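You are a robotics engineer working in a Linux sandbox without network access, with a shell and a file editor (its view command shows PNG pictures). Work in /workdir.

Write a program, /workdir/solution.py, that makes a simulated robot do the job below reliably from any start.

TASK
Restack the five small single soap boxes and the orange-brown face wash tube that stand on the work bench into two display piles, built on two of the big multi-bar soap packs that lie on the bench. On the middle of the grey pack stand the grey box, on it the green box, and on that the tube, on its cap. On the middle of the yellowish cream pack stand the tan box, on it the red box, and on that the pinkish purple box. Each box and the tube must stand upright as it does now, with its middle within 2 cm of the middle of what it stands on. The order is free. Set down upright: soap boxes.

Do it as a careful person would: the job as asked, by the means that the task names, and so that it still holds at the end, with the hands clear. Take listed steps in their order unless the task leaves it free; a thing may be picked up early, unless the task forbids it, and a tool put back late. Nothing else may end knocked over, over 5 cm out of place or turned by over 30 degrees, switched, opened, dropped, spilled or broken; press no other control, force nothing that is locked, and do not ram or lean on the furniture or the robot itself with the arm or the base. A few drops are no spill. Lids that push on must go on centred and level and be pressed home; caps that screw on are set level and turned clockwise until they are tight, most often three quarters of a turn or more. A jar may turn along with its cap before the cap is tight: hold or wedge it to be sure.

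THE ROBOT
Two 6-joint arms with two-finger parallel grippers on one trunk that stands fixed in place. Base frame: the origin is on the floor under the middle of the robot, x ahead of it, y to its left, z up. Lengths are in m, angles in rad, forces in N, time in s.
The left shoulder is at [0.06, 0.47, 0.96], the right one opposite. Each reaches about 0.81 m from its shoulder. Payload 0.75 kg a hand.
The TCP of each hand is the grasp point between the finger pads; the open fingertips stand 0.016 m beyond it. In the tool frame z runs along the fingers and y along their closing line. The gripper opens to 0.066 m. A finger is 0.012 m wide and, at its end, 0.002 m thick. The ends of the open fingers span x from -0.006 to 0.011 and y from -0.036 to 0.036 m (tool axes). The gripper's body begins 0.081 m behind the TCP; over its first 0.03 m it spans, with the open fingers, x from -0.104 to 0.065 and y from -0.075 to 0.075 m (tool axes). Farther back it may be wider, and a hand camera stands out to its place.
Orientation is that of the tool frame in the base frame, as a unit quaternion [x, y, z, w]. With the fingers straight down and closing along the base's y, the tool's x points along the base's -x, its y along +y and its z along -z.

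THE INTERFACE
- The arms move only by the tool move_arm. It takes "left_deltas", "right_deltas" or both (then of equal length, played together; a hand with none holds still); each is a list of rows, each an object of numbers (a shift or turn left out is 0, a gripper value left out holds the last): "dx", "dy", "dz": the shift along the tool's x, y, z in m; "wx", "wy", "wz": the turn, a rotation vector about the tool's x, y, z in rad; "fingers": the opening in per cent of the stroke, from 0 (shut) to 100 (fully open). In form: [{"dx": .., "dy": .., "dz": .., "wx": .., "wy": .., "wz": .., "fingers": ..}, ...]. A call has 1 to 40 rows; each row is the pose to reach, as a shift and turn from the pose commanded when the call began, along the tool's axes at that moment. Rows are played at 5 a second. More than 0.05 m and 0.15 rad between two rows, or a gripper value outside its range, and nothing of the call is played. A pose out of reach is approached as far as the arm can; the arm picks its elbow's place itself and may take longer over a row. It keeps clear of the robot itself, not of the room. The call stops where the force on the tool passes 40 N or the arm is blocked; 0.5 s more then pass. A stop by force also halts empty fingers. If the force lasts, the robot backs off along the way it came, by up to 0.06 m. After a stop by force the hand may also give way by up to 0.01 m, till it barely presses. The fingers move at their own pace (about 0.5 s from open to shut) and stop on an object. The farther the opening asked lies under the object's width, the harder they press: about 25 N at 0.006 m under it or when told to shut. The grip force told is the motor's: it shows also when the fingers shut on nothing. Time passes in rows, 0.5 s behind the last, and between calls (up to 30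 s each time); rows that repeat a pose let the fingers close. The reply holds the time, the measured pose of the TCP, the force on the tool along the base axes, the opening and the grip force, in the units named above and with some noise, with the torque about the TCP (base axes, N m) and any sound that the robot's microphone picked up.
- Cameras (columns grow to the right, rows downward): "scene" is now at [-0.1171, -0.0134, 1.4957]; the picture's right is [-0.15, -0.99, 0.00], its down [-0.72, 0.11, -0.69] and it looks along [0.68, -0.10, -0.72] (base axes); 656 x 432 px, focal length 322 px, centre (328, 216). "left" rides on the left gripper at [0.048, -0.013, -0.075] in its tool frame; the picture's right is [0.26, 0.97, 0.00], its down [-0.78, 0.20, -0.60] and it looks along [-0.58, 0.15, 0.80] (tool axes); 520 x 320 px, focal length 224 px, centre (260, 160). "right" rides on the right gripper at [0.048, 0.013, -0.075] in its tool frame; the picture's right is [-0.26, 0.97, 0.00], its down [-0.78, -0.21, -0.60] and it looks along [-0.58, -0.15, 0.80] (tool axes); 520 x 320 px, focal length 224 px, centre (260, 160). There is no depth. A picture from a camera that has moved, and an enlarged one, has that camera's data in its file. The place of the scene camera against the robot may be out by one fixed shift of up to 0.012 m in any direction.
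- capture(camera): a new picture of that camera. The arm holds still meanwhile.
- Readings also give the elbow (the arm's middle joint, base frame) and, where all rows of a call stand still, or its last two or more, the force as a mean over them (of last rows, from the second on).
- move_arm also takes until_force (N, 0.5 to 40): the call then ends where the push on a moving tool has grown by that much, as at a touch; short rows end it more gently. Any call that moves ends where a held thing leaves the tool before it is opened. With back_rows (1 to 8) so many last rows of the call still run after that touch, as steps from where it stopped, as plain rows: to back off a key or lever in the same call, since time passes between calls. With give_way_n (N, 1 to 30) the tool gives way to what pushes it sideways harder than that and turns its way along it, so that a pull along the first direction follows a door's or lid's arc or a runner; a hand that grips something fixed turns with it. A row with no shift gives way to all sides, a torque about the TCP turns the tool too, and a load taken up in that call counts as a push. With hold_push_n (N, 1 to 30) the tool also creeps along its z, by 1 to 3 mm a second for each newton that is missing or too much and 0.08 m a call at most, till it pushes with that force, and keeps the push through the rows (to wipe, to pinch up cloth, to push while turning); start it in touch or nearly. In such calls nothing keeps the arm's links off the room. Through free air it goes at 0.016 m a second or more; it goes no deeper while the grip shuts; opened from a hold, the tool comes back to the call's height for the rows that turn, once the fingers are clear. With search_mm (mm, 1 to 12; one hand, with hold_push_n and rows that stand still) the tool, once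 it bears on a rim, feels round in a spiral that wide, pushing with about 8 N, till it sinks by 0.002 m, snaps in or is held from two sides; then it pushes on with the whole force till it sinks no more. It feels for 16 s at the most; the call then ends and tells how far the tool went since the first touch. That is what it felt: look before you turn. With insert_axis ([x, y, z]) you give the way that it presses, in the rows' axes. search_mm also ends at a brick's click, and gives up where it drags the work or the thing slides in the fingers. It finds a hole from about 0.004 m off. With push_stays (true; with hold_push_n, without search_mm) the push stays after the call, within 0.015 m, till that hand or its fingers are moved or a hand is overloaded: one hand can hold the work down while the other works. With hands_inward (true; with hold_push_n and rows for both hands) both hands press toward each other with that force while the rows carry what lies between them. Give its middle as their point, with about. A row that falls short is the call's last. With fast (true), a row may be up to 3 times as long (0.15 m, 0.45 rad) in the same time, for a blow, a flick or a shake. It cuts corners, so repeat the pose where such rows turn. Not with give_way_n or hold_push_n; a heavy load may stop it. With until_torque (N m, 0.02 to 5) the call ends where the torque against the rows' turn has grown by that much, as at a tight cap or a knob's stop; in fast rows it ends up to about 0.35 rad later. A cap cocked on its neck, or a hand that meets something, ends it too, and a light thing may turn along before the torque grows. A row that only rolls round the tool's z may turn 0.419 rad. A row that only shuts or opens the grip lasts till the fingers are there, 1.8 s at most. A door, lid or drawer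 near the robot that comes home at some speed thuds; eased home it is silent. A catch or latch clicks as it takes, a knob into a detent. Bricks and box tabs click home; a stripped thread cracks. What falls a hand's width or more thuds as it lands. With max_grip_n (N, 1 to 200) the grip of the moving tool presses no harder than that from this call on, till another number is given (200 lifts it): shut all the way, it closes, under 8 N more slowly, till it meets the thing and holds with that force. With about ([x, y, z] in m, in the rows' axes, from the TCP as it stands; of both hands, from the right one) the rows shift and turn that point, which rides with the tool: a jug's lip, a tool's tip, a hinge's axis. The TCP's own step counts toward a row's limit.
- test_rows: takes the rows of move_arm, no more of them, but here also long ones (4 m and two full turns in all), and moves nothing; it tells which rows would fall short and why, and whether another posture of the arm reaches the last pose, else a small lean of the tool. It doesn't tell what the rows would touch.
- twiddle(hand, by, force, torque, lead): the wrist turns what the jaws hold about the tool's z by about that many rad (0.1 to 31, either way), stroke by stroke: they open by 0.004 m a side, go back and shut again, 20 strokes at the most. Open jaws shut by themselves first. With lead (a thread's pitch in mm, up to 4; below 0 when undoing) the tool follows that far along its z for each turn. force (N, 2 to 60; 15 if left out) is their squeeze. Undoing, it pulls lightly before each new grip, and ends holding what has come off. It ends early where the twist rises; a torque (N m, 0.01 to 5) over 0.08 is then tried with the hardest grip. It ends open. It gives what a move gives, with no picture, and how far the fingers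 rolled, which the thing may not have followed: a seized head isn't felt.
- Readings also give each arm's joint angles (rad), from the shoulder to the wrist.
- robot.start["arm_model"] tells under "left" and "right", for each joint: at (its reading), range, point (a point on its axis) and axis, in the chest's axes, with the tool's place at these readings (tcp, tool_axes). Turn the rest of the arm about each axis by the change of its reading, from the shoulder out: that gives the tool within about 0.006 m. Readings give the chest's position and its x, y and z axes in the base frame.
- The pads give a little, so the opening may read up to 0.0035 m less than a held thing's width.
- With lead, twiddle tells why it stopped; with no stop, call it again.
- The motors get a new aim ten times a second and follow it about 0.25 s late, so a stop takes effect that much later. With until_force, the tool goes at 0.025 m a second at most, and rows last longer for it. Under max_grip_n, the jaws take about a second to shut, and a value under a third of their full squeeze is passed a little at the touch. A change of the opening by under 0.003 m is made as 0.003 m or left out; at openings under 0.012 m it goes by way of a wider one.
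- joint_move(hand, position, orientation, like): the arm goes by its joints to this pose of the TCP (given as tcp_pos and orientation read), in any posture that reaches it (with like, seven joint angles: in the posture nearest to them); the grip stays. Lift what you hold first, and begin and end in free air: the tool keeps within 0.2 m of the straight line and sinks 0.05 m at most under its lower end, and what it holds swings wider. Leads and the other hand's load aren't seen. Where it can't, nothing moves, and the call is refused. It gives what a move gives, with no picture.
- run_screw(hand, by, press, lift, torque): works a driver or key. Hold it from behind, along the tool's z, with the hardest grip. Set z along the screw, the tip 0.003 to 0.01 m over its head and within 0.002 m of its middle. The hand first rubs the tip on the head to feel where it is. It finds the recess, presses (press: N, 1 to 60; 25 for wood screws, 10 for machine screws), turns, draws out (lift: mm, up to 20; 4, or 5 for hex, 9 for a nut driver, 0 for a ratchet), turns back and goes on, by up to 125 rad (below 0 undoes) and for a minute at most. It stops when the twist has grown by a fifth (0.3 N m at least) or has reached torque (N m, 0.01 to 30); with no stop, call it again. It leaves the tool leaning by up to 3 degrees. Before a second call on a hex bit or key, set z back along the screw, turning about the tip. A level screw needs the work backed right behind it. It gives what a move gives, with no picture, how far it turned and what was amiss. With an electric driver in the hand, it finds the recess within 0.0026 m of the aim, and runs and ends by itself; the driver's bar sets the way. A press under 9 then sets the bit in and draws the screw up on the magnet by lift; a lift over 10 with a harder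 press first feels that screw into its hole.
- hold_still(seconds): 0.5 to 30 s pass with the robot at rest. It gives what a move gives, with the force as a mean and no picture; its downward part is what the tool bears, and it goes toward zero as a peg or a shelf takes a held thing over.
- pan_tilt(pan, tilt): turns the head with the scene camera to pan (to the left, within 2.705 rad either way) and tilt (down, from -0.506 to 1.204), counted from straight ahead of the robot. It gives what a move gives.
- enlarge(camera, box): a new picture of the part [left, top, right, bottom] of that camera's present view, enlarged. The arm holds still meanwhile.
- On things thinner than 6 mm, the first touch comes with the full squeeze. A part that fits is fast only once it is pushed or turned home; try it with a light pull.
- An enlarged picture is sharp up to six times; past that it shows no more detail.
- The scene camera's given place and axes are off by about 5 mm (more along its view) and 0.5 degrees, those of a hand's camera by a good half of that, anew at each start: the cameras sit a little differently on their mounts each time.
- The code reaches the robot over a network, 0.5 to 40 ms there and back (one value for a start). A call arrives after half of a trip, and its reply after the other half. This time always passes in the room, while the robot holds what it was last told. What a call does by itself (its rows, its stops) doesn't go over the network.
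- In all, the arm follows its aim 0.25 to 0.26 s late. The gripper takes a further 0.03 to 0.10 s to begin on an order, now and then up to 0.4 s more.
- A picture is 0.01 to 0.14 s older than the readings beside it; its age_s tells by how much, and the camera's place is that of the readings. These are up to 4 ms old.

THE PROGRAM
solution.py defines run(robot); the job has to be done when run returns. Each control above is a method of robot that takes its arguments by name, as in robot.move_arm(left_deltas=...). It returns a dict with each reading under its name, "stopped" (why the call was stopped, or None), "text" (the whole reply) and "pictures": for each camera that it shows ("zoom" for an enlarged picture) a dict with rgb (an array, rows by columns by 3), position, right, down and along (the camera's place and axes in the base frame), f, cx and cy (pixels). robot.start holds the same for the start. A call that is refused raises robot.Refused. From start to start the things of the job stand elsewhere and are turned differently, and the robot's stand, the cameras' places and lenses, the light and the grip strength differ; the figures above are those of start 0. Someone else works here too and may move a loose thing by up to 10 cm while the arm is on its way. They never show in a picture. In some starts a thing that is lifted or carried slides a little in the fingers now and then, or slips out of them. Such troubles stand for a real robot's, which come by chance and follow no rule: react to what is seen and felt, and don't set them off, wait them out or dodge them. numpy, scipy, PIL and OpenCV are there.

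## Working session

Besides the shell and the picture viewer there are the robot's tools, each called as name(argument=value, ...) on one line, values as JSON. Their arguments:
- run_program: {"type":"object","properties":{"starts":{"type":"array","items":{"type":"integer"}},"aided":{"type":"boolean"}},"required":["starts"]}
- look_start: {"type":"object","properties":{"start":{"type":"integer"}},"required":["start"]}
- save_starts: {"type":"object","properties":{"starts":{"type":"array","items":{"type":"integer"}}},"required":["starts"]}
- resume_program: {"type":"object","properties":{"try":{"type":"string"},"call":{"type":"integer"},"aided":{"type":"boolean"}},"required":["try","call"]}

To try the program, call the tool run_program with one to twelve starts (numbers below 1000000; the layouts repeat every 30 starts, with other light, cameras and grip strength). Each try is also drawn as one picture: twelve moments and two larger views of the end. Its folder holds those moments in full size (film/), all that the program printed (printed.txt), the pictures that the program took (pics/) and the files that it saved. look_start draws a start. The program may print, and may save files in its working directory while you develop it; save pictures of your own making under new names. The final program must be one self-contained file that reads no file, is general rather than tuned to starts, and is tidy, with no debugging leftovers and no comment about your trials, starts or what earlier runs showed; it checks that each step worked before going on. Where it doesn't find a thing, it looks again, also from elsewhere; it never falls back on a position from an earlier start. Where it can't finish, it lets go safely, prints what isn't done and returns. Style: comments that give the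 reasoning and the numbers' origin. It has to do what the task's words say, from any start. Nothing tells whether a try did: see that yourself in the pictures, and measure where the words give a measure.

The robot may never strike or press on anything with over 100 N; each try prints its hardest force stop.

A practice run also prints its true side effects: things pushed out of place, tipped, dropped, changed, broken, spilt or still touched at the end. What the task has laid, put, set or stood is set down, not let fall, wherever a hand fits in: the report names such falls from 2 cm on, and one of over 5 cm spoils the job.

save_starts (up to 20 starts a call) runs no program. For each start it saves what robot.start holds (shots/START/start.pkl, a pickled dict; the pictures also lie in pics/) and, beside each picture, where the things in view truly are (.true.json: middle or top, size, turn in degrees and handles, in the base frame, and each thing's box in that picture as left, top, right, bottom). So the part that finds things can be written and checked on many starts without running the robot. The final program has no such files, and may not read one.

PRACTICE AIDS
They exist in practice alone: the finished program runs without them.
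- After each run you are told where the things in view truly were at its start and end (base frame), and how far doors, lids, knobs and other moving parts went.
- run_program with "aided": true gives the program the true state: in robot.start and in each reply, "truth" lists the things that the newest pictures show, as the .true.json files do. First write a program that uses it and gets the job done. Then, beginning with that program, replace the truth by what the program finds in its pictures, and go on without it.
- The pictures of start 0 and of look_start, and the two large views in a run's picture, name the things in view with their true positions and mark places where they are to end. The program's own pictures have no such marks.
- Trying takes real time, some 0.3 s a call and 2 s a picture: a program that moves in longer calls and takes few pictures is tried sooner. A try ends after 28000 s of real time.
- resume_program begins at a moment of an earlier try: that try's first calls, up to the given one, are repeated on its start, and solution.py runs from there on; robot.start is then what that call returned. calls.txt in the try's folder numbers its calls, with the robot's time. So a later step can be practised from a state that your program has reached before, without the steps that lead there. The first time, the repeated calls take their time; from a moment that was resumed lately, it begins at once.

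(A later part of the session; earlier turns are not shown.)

```bash
cd /workdir && cat src/40_arm.py src/42_motion.py src/50_planning.py
```

```text
# ---------------------------------------------------------------- the arms

def tool_axes(heading, lean):
    """Fingers leaning from straight down toward the heading, and closing level."""
    return turn(heading * UP) @ turn([0, np.pi - lean, 0])


class Links:
    """An arm's kinematics, from the model that the robot gives of itself."""

    def __init__(self, model, chest):
        points = np.array(model["point"])
        self.shoulder = points[1] + chest
        self.upper = np.linalg.norm(points[3] - points[1])
        self.fore = np.linalg.norm(points[5] - points[3])
        self.hand = np.linalg.norm(model["tcp"] - points[5])
        # The upper arm is cranked: it leans forward by this much when its joint reads zero.
        self.crank = np.arccos(unit(points[3] - points[1])[2]) * np.sign(
            np.cross(UP, points[3] - points[1]) @ model["axis"][1]) - model["at"][1]
        self.low, self.high = np.delete(model["range"], 2, axis=0).T

    def solve(self, poses):
        """Joint angles (elbow up, wrist bent down), elbow and wrist for a stack of tool poses."""
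        wrist = poses[..., :3, 3] - self.hand * poses[..., :3, 2]
        x, y, z = np.moveaxis(wrist - self.shoulder, -1, 0)
        swing, stretch = np.arctan2(y, x), np.sqrt(x * x + y * y + z * z)
        bend = np.arccos(np.clip((stretch ** 2 - self.upper ** 2 - self.fore ** 2)
                                 / (2 * self.upper * self.fore), -1, 1))
        lift = np.arctan2(np.hypot(x, y), z) - np.arctan2(self.fore * np.sin(bend),
                                                          self.upper + self.fore * np.cos(bend))
        swung = turn(swing[..., None] * UP)
        elbow = self.shoulder + self.upper * (swung @ turn(lift[..., None] * [0, 1, 0]))[..., 2]
        local = np.swapaxes(swung @ turn((lift + bend)[..., None] * [0, 1, 0]), -1, -2) @ poses[..., :3, :3]
        angles = np.stack([swing, lift - self.crank, bend + self.crank,
                           np.arctan2(local[..., 1, 2], local[..., 0, 2]),
                           np.arccos(np.clip(local[..., 2, 2], -1, 1)),
                           np.arctan2(local[..., 2, 1], -local[..., 2, 0])], -1)
        return angles, elbow, wrist

    def forward(self, angles):
        swing, lift, bend, roll, pitch, spin = angles
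        upper = turn(swing * UP) @ turn([0, lift + self.crank, 0])
        fore = upper @ turn([0, bend - self.crank, 0])
        axes = fore @ turn(roll * UP) @ turn([0, pitch, 0]) @ turn(spin * UP)
        return frame(self.shoulder + self.upper * upper[:, 2] + self.fore * fore[:, 2]
                     + self.hand * axes[:, 2], axes)


# A joint stays put while its aim lies within PLAY of its angle plus SAG. Both were measured
# by jogging the arms (rad; swing, lift, bend, roll, pitch, spin) and are refined on the way.
SAG = np.array([0.0, -0.017, -0.007, 0.0, 0.0, 0.0])
PLAY = np.array([0.002, 0.017, 0.009, 0.003, 0.004, 0.004])
SAG_RANGE = np.array([0.012, 0.03, 0.025, 0.025, 0.025, 0.025])     # how far posture and load change it
# The hand is not where it is read because each joint's zero is off (rad), the head's camera
# is shifted against the robot, and the hand's camera against the hand (m). This is by how much.
ERRORS = np.r_[0.025, 0.012, 0.012, 0.06, 0.04, 0.06, 0.01, 0.01, 0.003, 0.003, 0.003, 0.003]
DRIFT = np.r_[[0.001] * 3, [0.002] * 3, [0.0007] * 3, [0.0] * 3]    # from look to look: the links flex
STROKE = 0.066
# From shoulder to wrist the straight arm measures 0.606 m. Beyond this, the joints' friction
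# alone reads as nearly the 40 N at which a move is stopped.
STRETCH = 0.585


def hand_balls():
    """Balls (x, y, z, radius; tool axes) that cover the gripper, the fingers as when shut."""
    fingers = [(x, side * thick / 2, z, max(thick / 2, 0.004))
               for z, wide, thick in ((0.012, 0.007, 0.004), (0.0, 0.010, 0.007), (-0.012, 0.013, 0.011),
                                      (-0.025, 0.016, 0.014), (-0.04, 0.022, 0.02), (-0.06, 0.025, 0.025))
               for x in (0.002 - wide + thick / 2, 0.002 + wide - thick / 2) for side in (-1, 1)]
    rail = [(x, y, -0.096, 0.018) for x in (-0.014, 0.014) for y in span(0.06, 0.03)]
    camera = [(0.052, y, -0.08, 0.019) for y in (-0.01, 0.01)]
    mount = [(-0.077, 0, -0.11, 0.035)]
    wrist = [(0, 0, -0.13, 0.04), (0, 0, -0.165, 0.045), (0, 0, -0.2, 0.055)]
    return np.array(fingers + rail + camera + mount + wrist), len(fingers)


BALLS, FINGER_BALLS = hand_balls()


class Arm:
    """Moves one arm along true poses, in spite of its friction and its crooked readings."""

    def __init__(self, robot, side):
        self.robot, self.side = robot, side
        self.links = Links(robot.start["arm_model"][side], np.array(robot.start["chest position"]))
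        self.errors, self.covariance = np.zeros(12), np.diag(ERRORS ** 2)
        self.sag, self.play, self.way = SAG.copy(), PLAY.copy(), np.zeros(6)
        self.opening = STROKE
        self.aim = None         # the pose last commanded, while it is known
        self.take(robot.start)

    def take(self, reply):
        self.read = frame(reply[self.side + "_tcp_pos"],
                          Rotation.from_quat(reply[self.side + "_orientation"]).as_matrix())
        self.angles = self.links.solve(self.read)[0]
        self.width, self.joints = reply[self.side + "_grip_width"], list(reply[self.side + "_joint angles"])

    def pose_with(self, errors):
        return shifted(self.links.forward(self.angles + errors[:6]), errors[6:9])

    @property
    def pose(self):
        return self.pose_with(self.errors)

    def slopes(self):
        """How the hand's pose, as its camera tells it, changes with each of the errors."""
        poses = [self.pose_with(errors) @ frame(errors[9:]) for errors in self.errors + 1e-5 * np.eye(13, 12)]
        return np.array([difference(poses[-1], pose) for pose in poses[:-1]]).T / 1e-5

    def spread(self):
        """How far off the hand's pose may still be."""
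        slopes = self.slopes()
        return np.sqrt(np.diag(slopes @ self.covariance @ slopes.T)) + doubt(0.002, 0.008)

    def locate(self, step, noise):
        """A camera shows the hand that step away from where it was thought to be (Kalman filter)."""
        slopes, covariance = self.slopes(), self.covariance + np.diag(DRIFT ** 2)
        gain = covariance @ slopes.T @ np.linalg.inv(slopes @ covariance @ slopes.T + np.diag(noise ** 2))
        self.errors = self.errors + gain @ step
        self.covariance = covariance - gain @ slopes @ covariance

    def distrust(self):
        """A camera does not show what it should: the errors may not be as they were thought."""
        self.covariance = 0.7 * self.covariance + 0.3 * np.diag(ERRORS ** 2)

    def solve(self, poses):
        """The joints' readings, the elbow and the wrist when the hand is truly at these poses."""
        shift = self.errors[6:9]
        angles, elbow, wrist = self.links.solve(frame(-shift) @ poses)
        return angles - self.errors[:6], elbow + shift, wrist + shift

    def body(self, poses, openings):
        """For a stack of tool poses: the strain on the reach (0 at ease, over 1 beyond it),
        and the middles and radii of balls that cover hand and forearm."""
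        angles, elbow, wrist = self.solve(poses)
        reach = wrist - self.links.shoulder - self.errors[6:9]
        spare = np.minimum(angles - self.links.low, self.links.high - angles).min(-1)
        # With the wrist straight (pitch 0), rolled over or above the shoulder, joints would whirl about.
        strain = np.maximum(0, 1 + np.max([(np.linalg.norm(reach, axis=1) - STRETCH) / 0.04,
                                           (0.06 - spare) / 0.15, (0.25 - angles[:, 4]) / 0.3,
                                           (np.abs(angles[:, 3]) - 2.5) / 0.4,
                                           (0.14 - np.hypot(reach[:, 0], reach[:, 1])) / 0.05], axis=0))
        local = np.tile(BALLS[:, :3], (len(poses), 1, 1))
        local[:, :FINGER_BALLS, 1] += np.sign(BALLS[:FINGER_BALLS, 1]) * np.reshape(openings, (-1, 1)) / 2
        forearm = wrist[:, None] + np.arange(1, 7)[:, None] / 6 * (elbow - wrist)[:, None]
        return strain, np.concatenate([apply(poses, local), forearm], 1), np.r_[BALLS[:, 3], 0.055, [0.045] * 5]

    def bulk(self):
        """Balls over the parts of the arm that hide things from the head."""
        _, points, radii = self.body(self.pose[None], self.width)
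        return list(zip(points[0, FINGER_BALLS:], radii[FINGER_BALLS:]))

    def view(self):
        picture = self.robot.capture(camera=self.side)["pictures"][self.side]
        return View(picture, self.pose @ frame(self.errors[9:]) @ np.linalg.inv(self.read))

    def anchor(self):
        """Rows count from the commanded pose, which no reading tells: command one outright.
        Where that is refused, the pose that would hold the arm as it stands is a close guess."""
        self.aim, self.way = self.links.forward(self.within_range(self.angles + self.sag)), np.zeros(6)
        with suppress(self.robot.Refused):
            self.take(self.robot.joint_move(hand=self.side, position=self.aim[:3, 3].tolist(), like=self.joints,
                                            orientation=Rotation.from_matrix(self.aim[:3, :3]).as_quat().tolist()))

    def within_range(self, angles):
        return np.clip(angles, self.links.low + 0.02, self.links.high - 0.02)

    def play_rows(self, aims):
        """Command these poses, a row each; steps over the rows' limits are divided."""
        poses = [self.aim]
        for aim in aims:
            last, step = poses[-1], difference(poses[-1], aim)
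            parts = int(max(np.linalg.norm(step[:3]) / 0.048, np.linalg.norm(step[3:]) / 0.13)) + 1
            poses += [nudge(last, step * (part + 1) / parts) for part in range(parts)]
        for first in range(1, len(poses), 40):
            some = poses[first:first + 40]
            rows = [dict(zip(("dx", "dy", "dz", "wx", "wy", "wz", "fingers"),
                             map(float, [*step[:3, 3], *turn_vector(step[:3, :3]), 100 * self.opening / STROKE])))
                    for step in np.linalg.inv(self.aim) @ some]
            reply = self.robot.move_arm(**{self.side + "_deltas": rows})
            self.take(reply)
            self.aim = some[-1]
            # Friction and a load leave the outstretched hand up to 0.05 m and 0.1 rad behind its aim.
            behind = difference(self.read, self.aim)
            astray = np.linalg.norm(behind[:3]) > 0.07 or np.linalg.norm(behind[3:]) > 0.17
            if reply["stopped"] or astray or "out of reach" in reply["text"]:     # the robot has changed the aim
                self.anchor()
            if reply["stopped"] or astray:
                raise Trouble(f"the {self.side} arm fell short ({reply['stopped'] or 'it does not follow'})")

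    def follow(self, poses, learn=True):
        """Pass through the poses, a row each. Each joint's aim leads by its play, on the side
        that it is moving to. In free air, what is left over teaches sag and play."""
        there, aim = self.angles, self.links.solve(self.aim)[0]
        way, aims = np.zeros(6), []
        for angles in self.solve(np.array(poses))[0]:
            moves = np.abs(angles - there) > 0.0015
            way = np.where(moves, np.sign(angles - there), way)
            there = np.where(moves, angles, there)
            aim = np.where(moves, there + self.sag + way * self.play, aim)
            aims.append(self.links.forward(self.within_range(aim)))
        self.play_rows(aims + aims[-1:])
        if learn:
            # After a reversal, half of the miss is put down to the play, which was crossed twice.
            change = (way * self.way < 0) * way * (there - self.angles) / 4
            self.play = np.clip(self.play + change, 0.4 * PLAY, 1.7 * PLAY)
            sag = np.where(way != 0, aim - self.angles - way * self.play, self.sag)
            self.sag = np.clip(sag, SAG - SAG_RANGE, SAG + SAG_RANGE)
        self.way = np.where(way != 0, way, self.way) * learn

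    def straight(self, goal, pace=0.012, learn=True):
        """Go straight to goal, by pace metres a row."""
        start, step = self.pose, difference(self.pose, goal)
        rows = int(max(np.linalg.norm(step[:3]), 0.25 * np.linalg.norm(step[3:])) / pace) + 1
        self.follow([nudge(start, step * (row + 1) / rows) for row in range(rows)], learn)

    def settle(self, goal, within=0.002):
        """Correct until the hand is within that many metres, and ten times as many rad, of goal."""
        for _ in range(4):
            miss = difference(self.pose, goal)
            if max(np.linalg.norm(miss[:3]), np.linalg.norm(miss[3:]) / 10) < within:
                return
            self.straight(goal, 0.008)
        if np.linalg.norm(self.pose[:3, 3] - goal[:3, 3]) > 0.006:
            raise Trouble(f"the {self.side} hand is held back")

    def grip(self, opening):
        self.opening = opening
        self.play_rows([self.aim] * 2)


# ---------------------------------------------------------------- planning

BACK = 0.07         # the fingers come and go along themselves over this length
LIFT = 0.03         # things are lifted this far, and checked, before they are carried off
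HOVER = 0.055       # and brought in this high: one that slides leaves the fingers within 0.05 m
NEAR = 0.16         # what stands this near a thing may meet the hand that takes it
ROOM = 0.025        # wanted around the robot on its way: it cuts corners and sags


def grasps_of(thing):
    """Tool poses in the thing's frame, with the opening and the cost of each. The fingers close
    near its centre of mass and so deep that it may slide some way, across its y if they can."""
    leans = np.arange(-24, 24) * np.pi / 24
    across_x, across_y, across_z = turn(np.pi / 2 * UP), np.eye(3), turn([np.pi / 2, 0, 0])
    if thing.is_tube:
        # At heights of 0.07 to 0.11 m it is 36 to 23 mm thick. Across its x it fits the fingers
        # only low down, where it is 50 mm wide, and only if they come from the side.
        kinds = [((0, 0, -0.015), across_y, leans, STROKE, 0.0), ((0, 0, 0.005), across_y, leans, STROKE, 0.3),
                 ((0, 0, 0.025), across_y, leans, 0.06, 1.5)]
        kinds += [((0, y, -0.012), across_x, leans[np.abs(np.sin(leans)) > 0.7], STROKE, 2.5 + 200 * abs(y))
                  for y in span(0.006, 0.006)]
    else:       # the narrow opening leaves 9 mm a side, for close neighbours
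        kinds = [((x, 0, z), across_y, leans, opening, 130 * abs(z) + 110 * abs(x) + 70 * (STROKE - opening))
                 for x in span(0.018, 0.018) for z in (0, 0.012) for opening in (STROKE, 0.055)]
        kinds += [((x, -side * 0.008, 0), across_z, leans[side * np.cos(leans) > 0.5], STROKE, 60 * abs(x))
                  for x in span(0.018, 0.018) for side in (-1, 1)]      # for a box that lies flat
    grasps = [(frame(place, axes @ tool_axes(half, sign * lean)), opening, cost)
              for place, axes, some, opening, cost in kinds for half, sign in ((0, 1), (np.pi, -1)) for lean in some]
    return tuple(map(np.array, zip(*grasps)))


class Planner:
    """Finds grasps, places and ways for one arm among what the scene holds."""

    def __init__(self, arm, scene):
        self.arm, self.scene = arm, scene

    def gaps(self, points, radii, others):
        """Least distance from each set of balls to the bench, the walls and the others,
        and to the clutter, whose height is only known to be no more than is mapped."""
        left, right = self.scene.walls[1], self.scene.walls[0]
        solid = np.minimum(points[..., 2] - BENCH_Z + 0.005, np.minimum(left + 0.1 - points[..., 1], points[..., 1] - right))
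        for other, where in others:
            near = np.linalg.norm(points - where[:3, 3], axis=-1) < 0.2
            solid[near] = np.minimum(solid[near], distance_to(other, where, points[near]))
        clutter = self.scene.look_up(self.scene.clutter, points)
        return (solid - radii).min(-1), (clutter - radii).min(-1)

    def hidden(self, points, radii, spots, eye):
        """For each set of balls, the share of its spots that they hide from eye."""
        rays = unit(eye - spots)
        along = np.einsum("nsk,nbk->nsb", rays, points) - (rays * spots).sum(-1)[..., None]
        square = ((points[:, None] - spots[:, :, None]) ** 2).sum(-1) - along ** 2
        return ((square < radii ** 2) & (along > 0)).any(-1).mean(-1)

    def costs(self, thing, stands, grasps, others, watched=False):
        """How awkward it is to take up or set down the thing, for each stand (rows) and grasp
        (columns); infinite where it can't be done. If watched, the head has to see the thing."""
        local, openings = grasps[:2]
        costs = np.full((len(stands), len(local)), np.inf)
        # The fingers close level and point downward, if need be with the hand's camera above them.
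        x, y, z = np.moveaxis(np.einsum("sk,gkj->sgj", stands[:, 2, :3], local[:, :3, :3]), -1, 0)
        pairs = np.argwhere((np.abs(y) < 0.35) & (z < -0.05) & (x < 0.72))
        for first in range(0, len(pairs), 1000):
            rows, columns = pairs[first:first + 1000].T
            costs[rows, columns] = self.awkwardness(thing, stands[rows], stands[rows] @ local[columns],
                                                    openings[columns], others, watched)
        return costs

    def awkwardness(self, thing, stands, hands, openings, others, watched):
        """The cost of each of these tool poses at the thing on its stand, and of the ways to and from it."""
        strain, gap, clutter = np.zeros(len(hands)), np.ones(len(hands)), np.ones(len(hands))
        for rise, back in ((HOVER if watched else LIFT, 0), (0, BACK), (0, BACK / 2), (0, 0)):
            alive = np.flatnonzero((strain <= 1.2) & (gap > 0.004))
            poses = frame(rise * UP) @ hands[alive] @ frame((0, 0, -back))
            more, points, radii = self.arm.body(poses, openings[alive])
            gaps = self.gaps(points, radii, others)
            strain[alive], gap[alive] = np.maximum(strain[alive], more), np.minimum(gap[alive], gaps[0])
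            clutter[alive] = np.minimum(clutter[alive], gaps[1])
        inside = apply(np.linalg.inv(stands[alive]), points[:, FINGER_BALLS:])
        gap[alive] = np.minimum(gap[alive], (distance_to(thing, np.eye(4), inside) - radii[FINGER_BALLS:]).min(-1))
        cost = (3 * strain ** 2 + 3 * strain ** 8 + (np.maximum(0.022 - gap, 0) / 0.007) ** 2
                + (np.maximum(0.018 - clutter, 0) / 0.007) ** 2 + 0.5 * (1 + hands[:, 2, 2])
                + 6 * np.maximum(hands[:, 2, 0] + 0.25, 0)      # from straight above the camera sees one face only
                + 20 * np.maximum(hands[:, 2, 0] - 0.3, 0))
        if watched:
            spots = apply(stands[alive], thing.spots[::len(thing.spots) // 12])
            cost[alive] += 6 * self.hidden(points, radii, spots, self.scene.plain.eye) ** 2
            if thing.is_tube:   # its swing in the fingers shows best along their closing line
                cost += 3 * (np.cross(hands[:, :3, 1], unit(hands[:, :3, 3] - self.scene.plain.eye))[:, 2]) ** 2
        return np.where((strain <= 1.2) & (gap > 0.004), cost, np.inf)

    def viewpoint(self, target, heading, lean, distance, thing=None):
        """A roomy pose, with about that heading, lean and distance, that has the target (where
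        the thing stands) in plain view."""
        choices = grid(span(3.0, 0.3), [0.1, 0.35, 0.6, 0.85], distance + np.arange(4) * 0.03)
        poses = np.array([frame(target, tool_axes(heading + swing, slant)) @ frame((0.035, 0, -back))
                          for swing, slant, back in choices])
        strain, points, radii = self.arm.body(poses, STROKE)
        gap, clutter = self.gaps(points, radii, self.scene.obstacles())
        sight = np.linspace(target, apply(poses, np.array([[0.048, 0, -0.075]]))[:, 0], 12, axis=1)
        free = self.gaps(sight, 0.0, self.scene.placed(thing))[0]
        cost = (np.abs(choices[:, 0]) + np.abs(choices[:, 1] - lean) + 8 * choices[:, 2] + strain ** 2
                + 100 * (np.maximum(0.05 - gap, 0) + np.maximum(0.03 - clutter, 0) + np.maximum(0.025 - free, 0)))
        cost[(strain > 0.8) | (gap < 0.03)] = np.inf
        if not np.isfinite(cost.min()):
            raise Trouble(f"the {self.arm.side} hand has no place to look from")
        return poses[cost.argmin()]

    def station(self, pose):
        """A pose as the wrist's place and the tool's heading, roll and pitch. Blending these keeps
        the wrist within reach and a held thing upright."""
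        wrist = pose[:3, 3] - self.arm.links.hand * pose[:3, 2]
        heading, roll, pitch = Rotation.from_matrix(pose[:3, :3]).as_euler("ZXY")
        swing = np.arctan2(*(wrist - self.arm.links.shoulder)[1::-1])
        return np.r_[wrist, swing + (heading - swing + np.pi) % (2 * np.pi) - np.pi, roll, pitch % (2 * np.pi)]

    def poses_along(self, stations, pace):
        """Poses through the stations, at most pace metres apart, starting and ending gently."""
        steps = np.diff(stations, axis=0)
        lengths = np.r_[0, np.cumsum(np.linalg.norm(steps[:, :3], axis=1)
                                     + 0.2 * np.linalg.norm(steps[:, 3:], axis=1) + 1e-9)]
        count = int(lengths[-1] / pace) + 5
        speeds = np.minimum(np.minimum(np.arange(count) + 1, count - np.arange(count)), 5)
        marks = np.cumsum(speeds) / speeds.sum() * lengths[-1]
        blend = np.array([np.interp(marks, lengths, column) for column in stations.T]).T
        poses = np.tile(np.eye(4), (count, 1, 1))
        poses[:, :3, :3] = Rotation.from_euler("ZXY", blend[:, 3:]).as_matrix()
        poses[:, :3, 3] = blend[:, :3] + self.arm.links.hand * poses[:, :3, 2]
        return poses

    def detours(self, ends):
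        """Lists of stations from one end to the other, the shortest first: up, drawn in
        toward the shoulder and across, turning on the way, before it or after it."""
        shoulder, ways = self.arm.links.shoulder, [ends]
        for rise, radius in grid([-0.06, -0.03, 0, 0.02, 0.04, 0.07, 0.1, 0.14, 0.18, 0.24], [0.6, 0.48, 0.38, 0.28]):
            up = ends.copy()
            up[:, 2] = np.maximum(ends[:, 2], ends[:, 2].max() + rise)
            out = up[:, :2] - shoulder[:2]
            length = np.linalg.norm(out, axis=1, keepdims=True)
            most = np.sqrt(np.maximum((STRETCH - 0.02) ** 2 - (up[:, 2:3] - shoulder[2]) ** 2, 0.04))
            up[:, :2] = shoulder[:2] + unit(out) * np.minimum(length, most)
            near = up.copy()
            near[:, :2] = shoulder[:2] + unit(out) * np.minimum(np.minimum(length, most), radius)
            for middle in ([], [np.r_[near[0, :3], near[1, 3:]]], [np.r_[near[1, :3], near[0, 3:]]]):
                ways.append(np.array([ends[0], up[0], near[0], *middle, near[1], up[1], ends[1]]))
                ways.append(np.array([ends[0], near[0], *middle, near[1], ends[1]]))
        return sorted(ways, key=lambda way: np.linalg.norm(np.diff(way, axis=0) * [1, 1, 1, 0.2, 0.2, 0.2], axis=1).sum())

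    def route(self, start, goal, load=None, held=None, pace=0.035):
        """Poses from start to goal with room all along, or None. A load rides at held in the hand."""
        others, best = self.scene.obstacles(load), (-np.inf, None)
        for way in self.detours(np.array([self.station(start), self.station(goal)])):
            poses = np.r_[start[None], self.poses_along(way, 0.02)]
            strain, points, radii = self.arm.body(poses, STROKE if load is None else self.arm.width)
            if strain.max() > max(1.0, strain[0], strain[-1]) + 0.05:
                continue
            rooms = self.gaps(points, radii, others)
            gap = rooms[0]
            if load is not None:    # it is given room to slide as well
                spots = apply(poses @ held, np.r_[load.spots[::3], load.shape.corners[::1 + 3 * load.is_tube]])
                hanging, slid = (self.gaps(spots - depth * UP, 0.0, others) for depth in (0, HOVER - ROOM))
                gap, rooms = np.minimum(gap, hanging[0]), np.min([rooms, hanging, slid], axis=0)
            # Near its ends a way can't have more room than they have.
            gone = np.r_[0, np.cumsum(np.linalg.norm(np.diff(poses[:, :3, 3], axis=0), axis=1))]
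            spare = [(room - np.minimum(ROOM, np.minimum(room[0] + 0.15 * gone, room[-1] + 0.15 * (gone[-1] - gone)))).min()
                     for room in rooms]
            score = min(spare[0], 0) + 0.5 * min(spare[1] + 0.005, 0)
            if gap.min() > min(0.004, gap[0], gap[-1]) - 0.001 and score > best[0]:
                best = score, way
            if best[0] > -0.002:
                break
        return None if best[1] is None else self.poses_along(best[1], pace)
```

```bash
cd /workdir && cat src/60_handling.py
```

```text
# ---------------------------------------------------------------- taking up and setting down

EMPTY = 0.003       # fingers that shut further hold nothing, not even the tube by its crimp


def heading_of(hand):
    return np.arctan2(-hand[0, 1], hand[1, 1])


class Hand:
    """One arm at work: it looks, grasps, carries and sets down, and checks each of these."""

    def __init__(self, arm, scene):
        self.arm, self.scene = arm, scene
        self.planner = Planner(arm, scene)
        self.load = self.held = None        # the thing in the fingers, and its pose in the tool frame
        self.looks = 0
        # Over its own shoulder the hand is out of the head's view of the bench.
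        self.home = frame(arm.links.shoulder + [0.2, 0, 0.2], tool_axes(0, 0))

    def route(self, goal):
        route = self.planner.route(self.arm.pose, goal, self.load, self.held, 0.04 if self.load is None else 0.025)
        if route is None:
            raise Trouble(f"the {self.arm.side} hand finds no free way")
        return route

    def park(self):
        if np.linalg.norm(self.arm.pose[:3, 3] - self.home[:3, 3]) > 0.04:
            self.arm.follow(self.route(self.home), learn=False)     # folded up, it sags less than at work
            self.arm.anchor()

    def edge_away(self):
        """Go 5 cm straight, whichever way leaves the most room."""
        arm, hand = self.arm, self.arm.pose

        def room(way):
            strain, points, radii = arm.body(np.array([shifted(hand, far * way) for far in (0.015, 0.03, 0.05)]), arm.width)
            return self.planner.gaps(points, radii, self.scene.obstacles())[0].sum() - max(strain.max() - 1, 0)

        ways = unit(np.array([-hand[:3, 2], UP, UP - hand[:3, 2], self.home[:3, 3] - hand[:3, 3]]))
        arm.straight(shifted(hand, 0.05 * max(ways, key=room)), learn=False)

    def sight(self, thing, wide=False):
        """Find the thing with the hand's camera, and from that where the hand truly is; False if
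        it isn't there. If wide, the other things in the picture help to fix the hand's turn."""
        arm, placed = self.arm, self.scene.placed
        view, hand, spread = arm.view(), arm.pose, arm.spread()
        camera, middle, found = view.pose, hand[:3, 3], []
        things = [thing] + [other for other, where in placed(thing) if wide and view.holds(view.project(where[:3, 3]))
                            and np.linalg.norm(where[:3, 3] - view.eye) < 0.5]

        def poses_of(step):
            return [nudge(other.pose, step, middle) for other in things]

        for lead in things[:3]:
            view.pose = camera
            reach = min(0.05, 2 * (spread[:3].max() + spread[3:].max() * np.linalg.norm(lead.position - middle)))
            step = difference(lead.pose, track(view, lead, lead.pose, reach, placed(lead), spread, middle), middle)
            for reaches in ((0.006, 0.003), (0.0015, 0.001)) * wide:
                pairs = list(zip(things, poses_of(step)))
                sights = [(view, other, [pair for pair in pairs if pair[0] is not other]) for other in things]
                step = fit(sights, poses_of, spread, step, reaches)
            change = np.linalg.inv(nudge(np.eye(4), step, middle))
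            view.pose = change @ camera
            beliefs, areas = np.array([evidence(view, other, other.pose, placed(other)) for other in things]).T
            found.append((np.average(beliefs, weights=areas + 1e-6), beliefs[0], change))
            if found[-1][0] > CERTAIN:
                break
        _, belief, change = max(found, key=lambda result: result[0])
        if belief < CONFIRMED:
            return False
        # From close by, the tube's smooth side tells little of how far off and how tilted it is.
        noise = doubt(0.001, 0.005) if len(things) > 1 else doubt(0.001, 0.015) * (6 if thing.is_tube else 1)
        arm.locate(difference(hand, change @ hand), noise)
        view.pose = change @ camera
        learn_print(view, thing, thing.pose, placed(thing))
        if wide:
            self.scene.carve(view, view.scale(thing.position))
        return True

    def look_at(self, thing, heading, lean=0.4):
        self.arm.follow(self.route(self.planner.viewpoint(thing.position, heading, lean, 0.11, thing)))
        self.scene.check_near(thing.position, NEAR)
        if self.sight(thing, wide=True):
            return True
        self.arm.distrust()
        return False

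    def true_up(self):
        """Looks at boxes from three sides set the joints' zeros apart, so that the hand's pose
        is known to about 2 mm and half a degree wherever it goes."""
        shoulder = self.arm.links.shoulder
        boxes = [thing for thing, _ in self.scene.placed() if thing.is_box]
        while self.looks < 3:
            if not boxes:
                raise Trouble(f"the {self.arm.side} hand's camera can't make out any box")
            swing, lean, distance = ((0.9, 0.3, 0.4), (0.0, 0.8, 0.6), (-0.9, 0.5, 0.45))[self.looks]
            box = min(boxes, key=lambda box: abs(np.linalg.norm(box.position - shoulder) - distance))
            if self.look_at(box, np.arctan2(*(box.position - shoulder)[1::-1]) + swing * np.sign(shoulder[1]), lean):
                self.looks += 1
            else:
                boxes.remove(box)

    def seek(self, thing):
        """Look for a thing that the head can't see: from the side, and from higher than the tube."""
        target = np.r_[MID_BENCH[:2] if thing.last is None else thing.last[:2, 3], BENCH_Z + 0.03]
        heading = np.arctan2(*(target - self.arm.links.shoulder)[1::-1]) - 0.5 * np.sign(self.home[1, 3])
        self.arm.follow(self.route(self.planner.viewpoint(target, heading, 0.35, 0.22)))
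        view = self.arm.view()
        self.scene.find_again(thing, view, lambda *_: view)
        thing.alarms = 2        # the head, which could not find it, won't confirm it either

    def check_load(self):
        """See how the load sits in the fingers. Returns how far (m) it has slid or swung, or None
        if no camera shows it. The hand's camera is too near the tube to see it swing."""
        arm, thing, before, hand = self.arm, self.load, self.held, self.arm.pose
        if arm.width < EMPTY:
            raise Trouble(f"the {thing.name} has slipped out")
        thing.pose = hand @ before
        for by_head in [True] if thing.is_tube else [False, True]:
            view = self.scene.close_up(thing, thing.pose, 0.035) if by_head else arm.view()
            others = self.scene.placed(thing) if by_head else []
            pose = track_in_hand(view, thing, hand, before, others)
            belief, area = evidence(view, thing, pose, others)
            slid = np.linalg.norm(apply(pose, thing.shape.corners) - apply(thing.pose, thing.shape.corners), axis=1).max()
            if belief > (CONFIRMED if slid < 0.008 else 0.6) and area > 1e-3:
                thing.pose, self.held = pose, np.linalg.inv(hand) @ pose
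                learn_print(view, thing, pose, others)
                return slid
        return None

    def watch_load(self):
        """Find the load with the head's camera, which also shows what it is to stand on."""
        arm, thing, hand = self.arm, self.load, self.arm.pose
        if thing.is_tube:       # check_load has just done so
            return
        guess, others = hand @ self.held, self.scene.placed(thing)
        view = self.scene.close_up(thing, guess)
        pose = track(view, thing, guess, 0.008, others, arm.spread())
        belief, area = evidence(view, thing, pose, others)
        if belief > CONFIRMED and area > 1e-3:
            arm.locate(difference(guess, pose, hand[:3, 3]), doubt(0.0015, 0.012))
        thing.pose = arm.pose @ self.held

    def scoop(self, thing, goal):
        """A box that lies flat leaves the open fingers 1 mm a side. With the hand rolled, one
        finger comes down 6 mm beside it and pushes it a little; then the other swings down over
        its edge. The hand rolls to the side where it has more room."""
        def stops(across):
            tip = goal[:3, 3] + across * STROKE / 2 + 0.016 * goal[:3, 2]
            return np.array([nudge(goal, np.r_[out * across + rise * UP, roll * np.cross(UP, across)], tip)
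                             for out, rise, roll in ((0.006, 0.036, 0.25), (0.006, 0.017, 0.25), (-0.003, 0.017, 0.25),
                                                     (-0.005, 0.017, 0.0), (-0.005, 0.0, 0.0))])

        def room(poses):
            strain, points, radii = self.arm.body(poses[:3], STROKE)
            return np.min(self.planner.gaps(points, radii, self.scene.obstacles(thing))) - 0.02 * strain.max() ** 4

        for stop in max(stops(goal[:3, 1]), stops(-goal[:3, 1]), key=room):
            self.arm.straight(stop, 0.008)
            self.arm.settle(stop)

    def close_in(self, thing, grasp):
        """From BACK before the grasp, bring the fingers around the thing, looking on the way."""
        arm, tight = self.arm, thing.is_box and abs(grasp[2, 1]) > 0.5
        self.scene.check_near(thing.position, NEAR)
        for back in (0.04, 0.04) if tight else (0.04, 0.0, 0.0):
            # Either camera's word will do: the head's only refines less.
            if not self.sight(thing) and self.scene.still_there(thing) <= CONFIRMED:
                raise Trouble(f"neither camera shows the {thing.name} in its place")
            stop = thing.pose @ grasp @ frame((0, 0, -back))
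            if np.linalg.norm(stop[:3, 3] - arm.pose[:3, 3]) > 0.01:
                arm.straight(stop)
            arm.settle(stop, 0.002 + back / 40)
        if tight:
            self.scoop(thing, thing.pose @ grasp)

    def pick(self, thing, grasp, opening):
        """Take the thing up. If it slides toward the fingertips as it is lifted, set it back and
        take hold again."""
        arm = self.arm
        for retries in (2, 1, 0):
            arm.opening, stand = opening, thing.pose
            arm.follow(self.route(stand @ grasp @ frame((0, 0, -BACK))))
            self.close_in(thing, grasp)
            arm.grip(0.0)
            self.load, self.held = thing, np.linalg.inv(arm.pose) @ thing.pose
            self.check_load()
            arm.straight(shifted(arm.pose, (LIFT + 0.004) * UP), 0.007)     # the load makes the arm sag
            if (self.check_load() or 0) < 0.015 or not retries:
                return
            self.put(stand)

    def carry(self, stand):
        """Bring the load over the stand. False if it has shifted so far that this needs a new plan."""
        arm, thing = self.arm, self.load
        route = self.route(shifted(stand, HOVER * UP) @ np.linalg.inv(self.held))
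        # It is checked once more before it comes over anything, in case it hangs lower by then.
        far = np.flatnonzero(np.linalg.norm(apply(route, self.held[None, :3, 3])[:, 0] - stand[:3, 3], axis=1) > 0.11)
        if len(far) > 6:
            arm.follow(self.route(route[far[-1]]))
            if (self.check_load() or 0) > 0.005:
                return False
            route = self.route(route[-1])
        arm.follow(route)
        slid = self.check_load()
        if slid is None:
            raise Trouble(f"no camera shows how the {thing.name} is held")
        return slid < 0.012

    def put(self, stand):
        """Lower the load from over the stand until it rests there, let go and draw back."""
        arm, thing = self.arm, self.load
        for height in (0.02, 0.007):
            if thing.position[2] - stand[2, 3] > height - 0.005:
                self.watch_load()
                goal = shifted(stand, height * UP) @ np.linalg.inv(self.held)
                arm.straight(goal, 0.006)
                arm.settle(goal)
                self.check_load()
        self.scene.check_near(stand[:3, 3], 0.03, thing)
        self.watch_load()
        goal = stand @ np.linalg.inv(self.held)
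        arm.settle(shifted(goal, 0.006 * UP))
        self.touch_down(goal, 0.02)
        thing.pose = stand
        self.let_go()

    def touch_down(self, start, most):
        """Lower the hand from start until the load rests, or by most. The force reading is
        mostly friction; the touch shows as the hand falling behind its aim."""
        for depth in np.arange(0, most, 0.003):
            self.arm.straight(shifted(start, -depth * UP), 0.004, learn=False)
            if self.arm.pose[2, 3] - start[2, 3] + depth > 0.005:
                return

    def let_go(self):
        arm = self.arm
        arm.grip(min(STROKE, arm.width + 0.022))
        self.load = None
        arm.straight(arm.pose @ frame((0, 0, -BACK)))
        arm.opening = STROKE

    def withdraw(self):
        """Take the hand home, unless it holds something. A load that has slipped out is given
        room as if it stood right below, until it has been found."""
        arm, thing = self.arm, self.load
        if thing is not None:
            if arm.width >= EMPTY:
                return
            below = arm.pose @ self.held
            thing.pose = shifted(below, -min(0.05, below[2, 3] - BENCH_Z - thing.size[2] / 2) * UP)
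            thing.lose()
            self.load = None
        for _ in range(3):
            _, points, radii = arm.body(arm.pose[None], arm.width)
            roomy = self.planner.gaps(points, radii, self.scene.obstacles())[0][0] > 0.012
            if roomy and self.planner.route(arm.pose, self.home) is not None:
                break
            self.edge_away()
        arm.opening = STROKE
        self.park()

    def abandon(self):
        """Set the load down on whatever is below it, by touch alone."""
        self.load.pose = self.arm.pose @ self.held
        self.touch_down(self.arm.pose, self.load.position[2] - BENCH_Z)
        self.load.pose = self.arm.pose @ self.held
        self.let_go()
```

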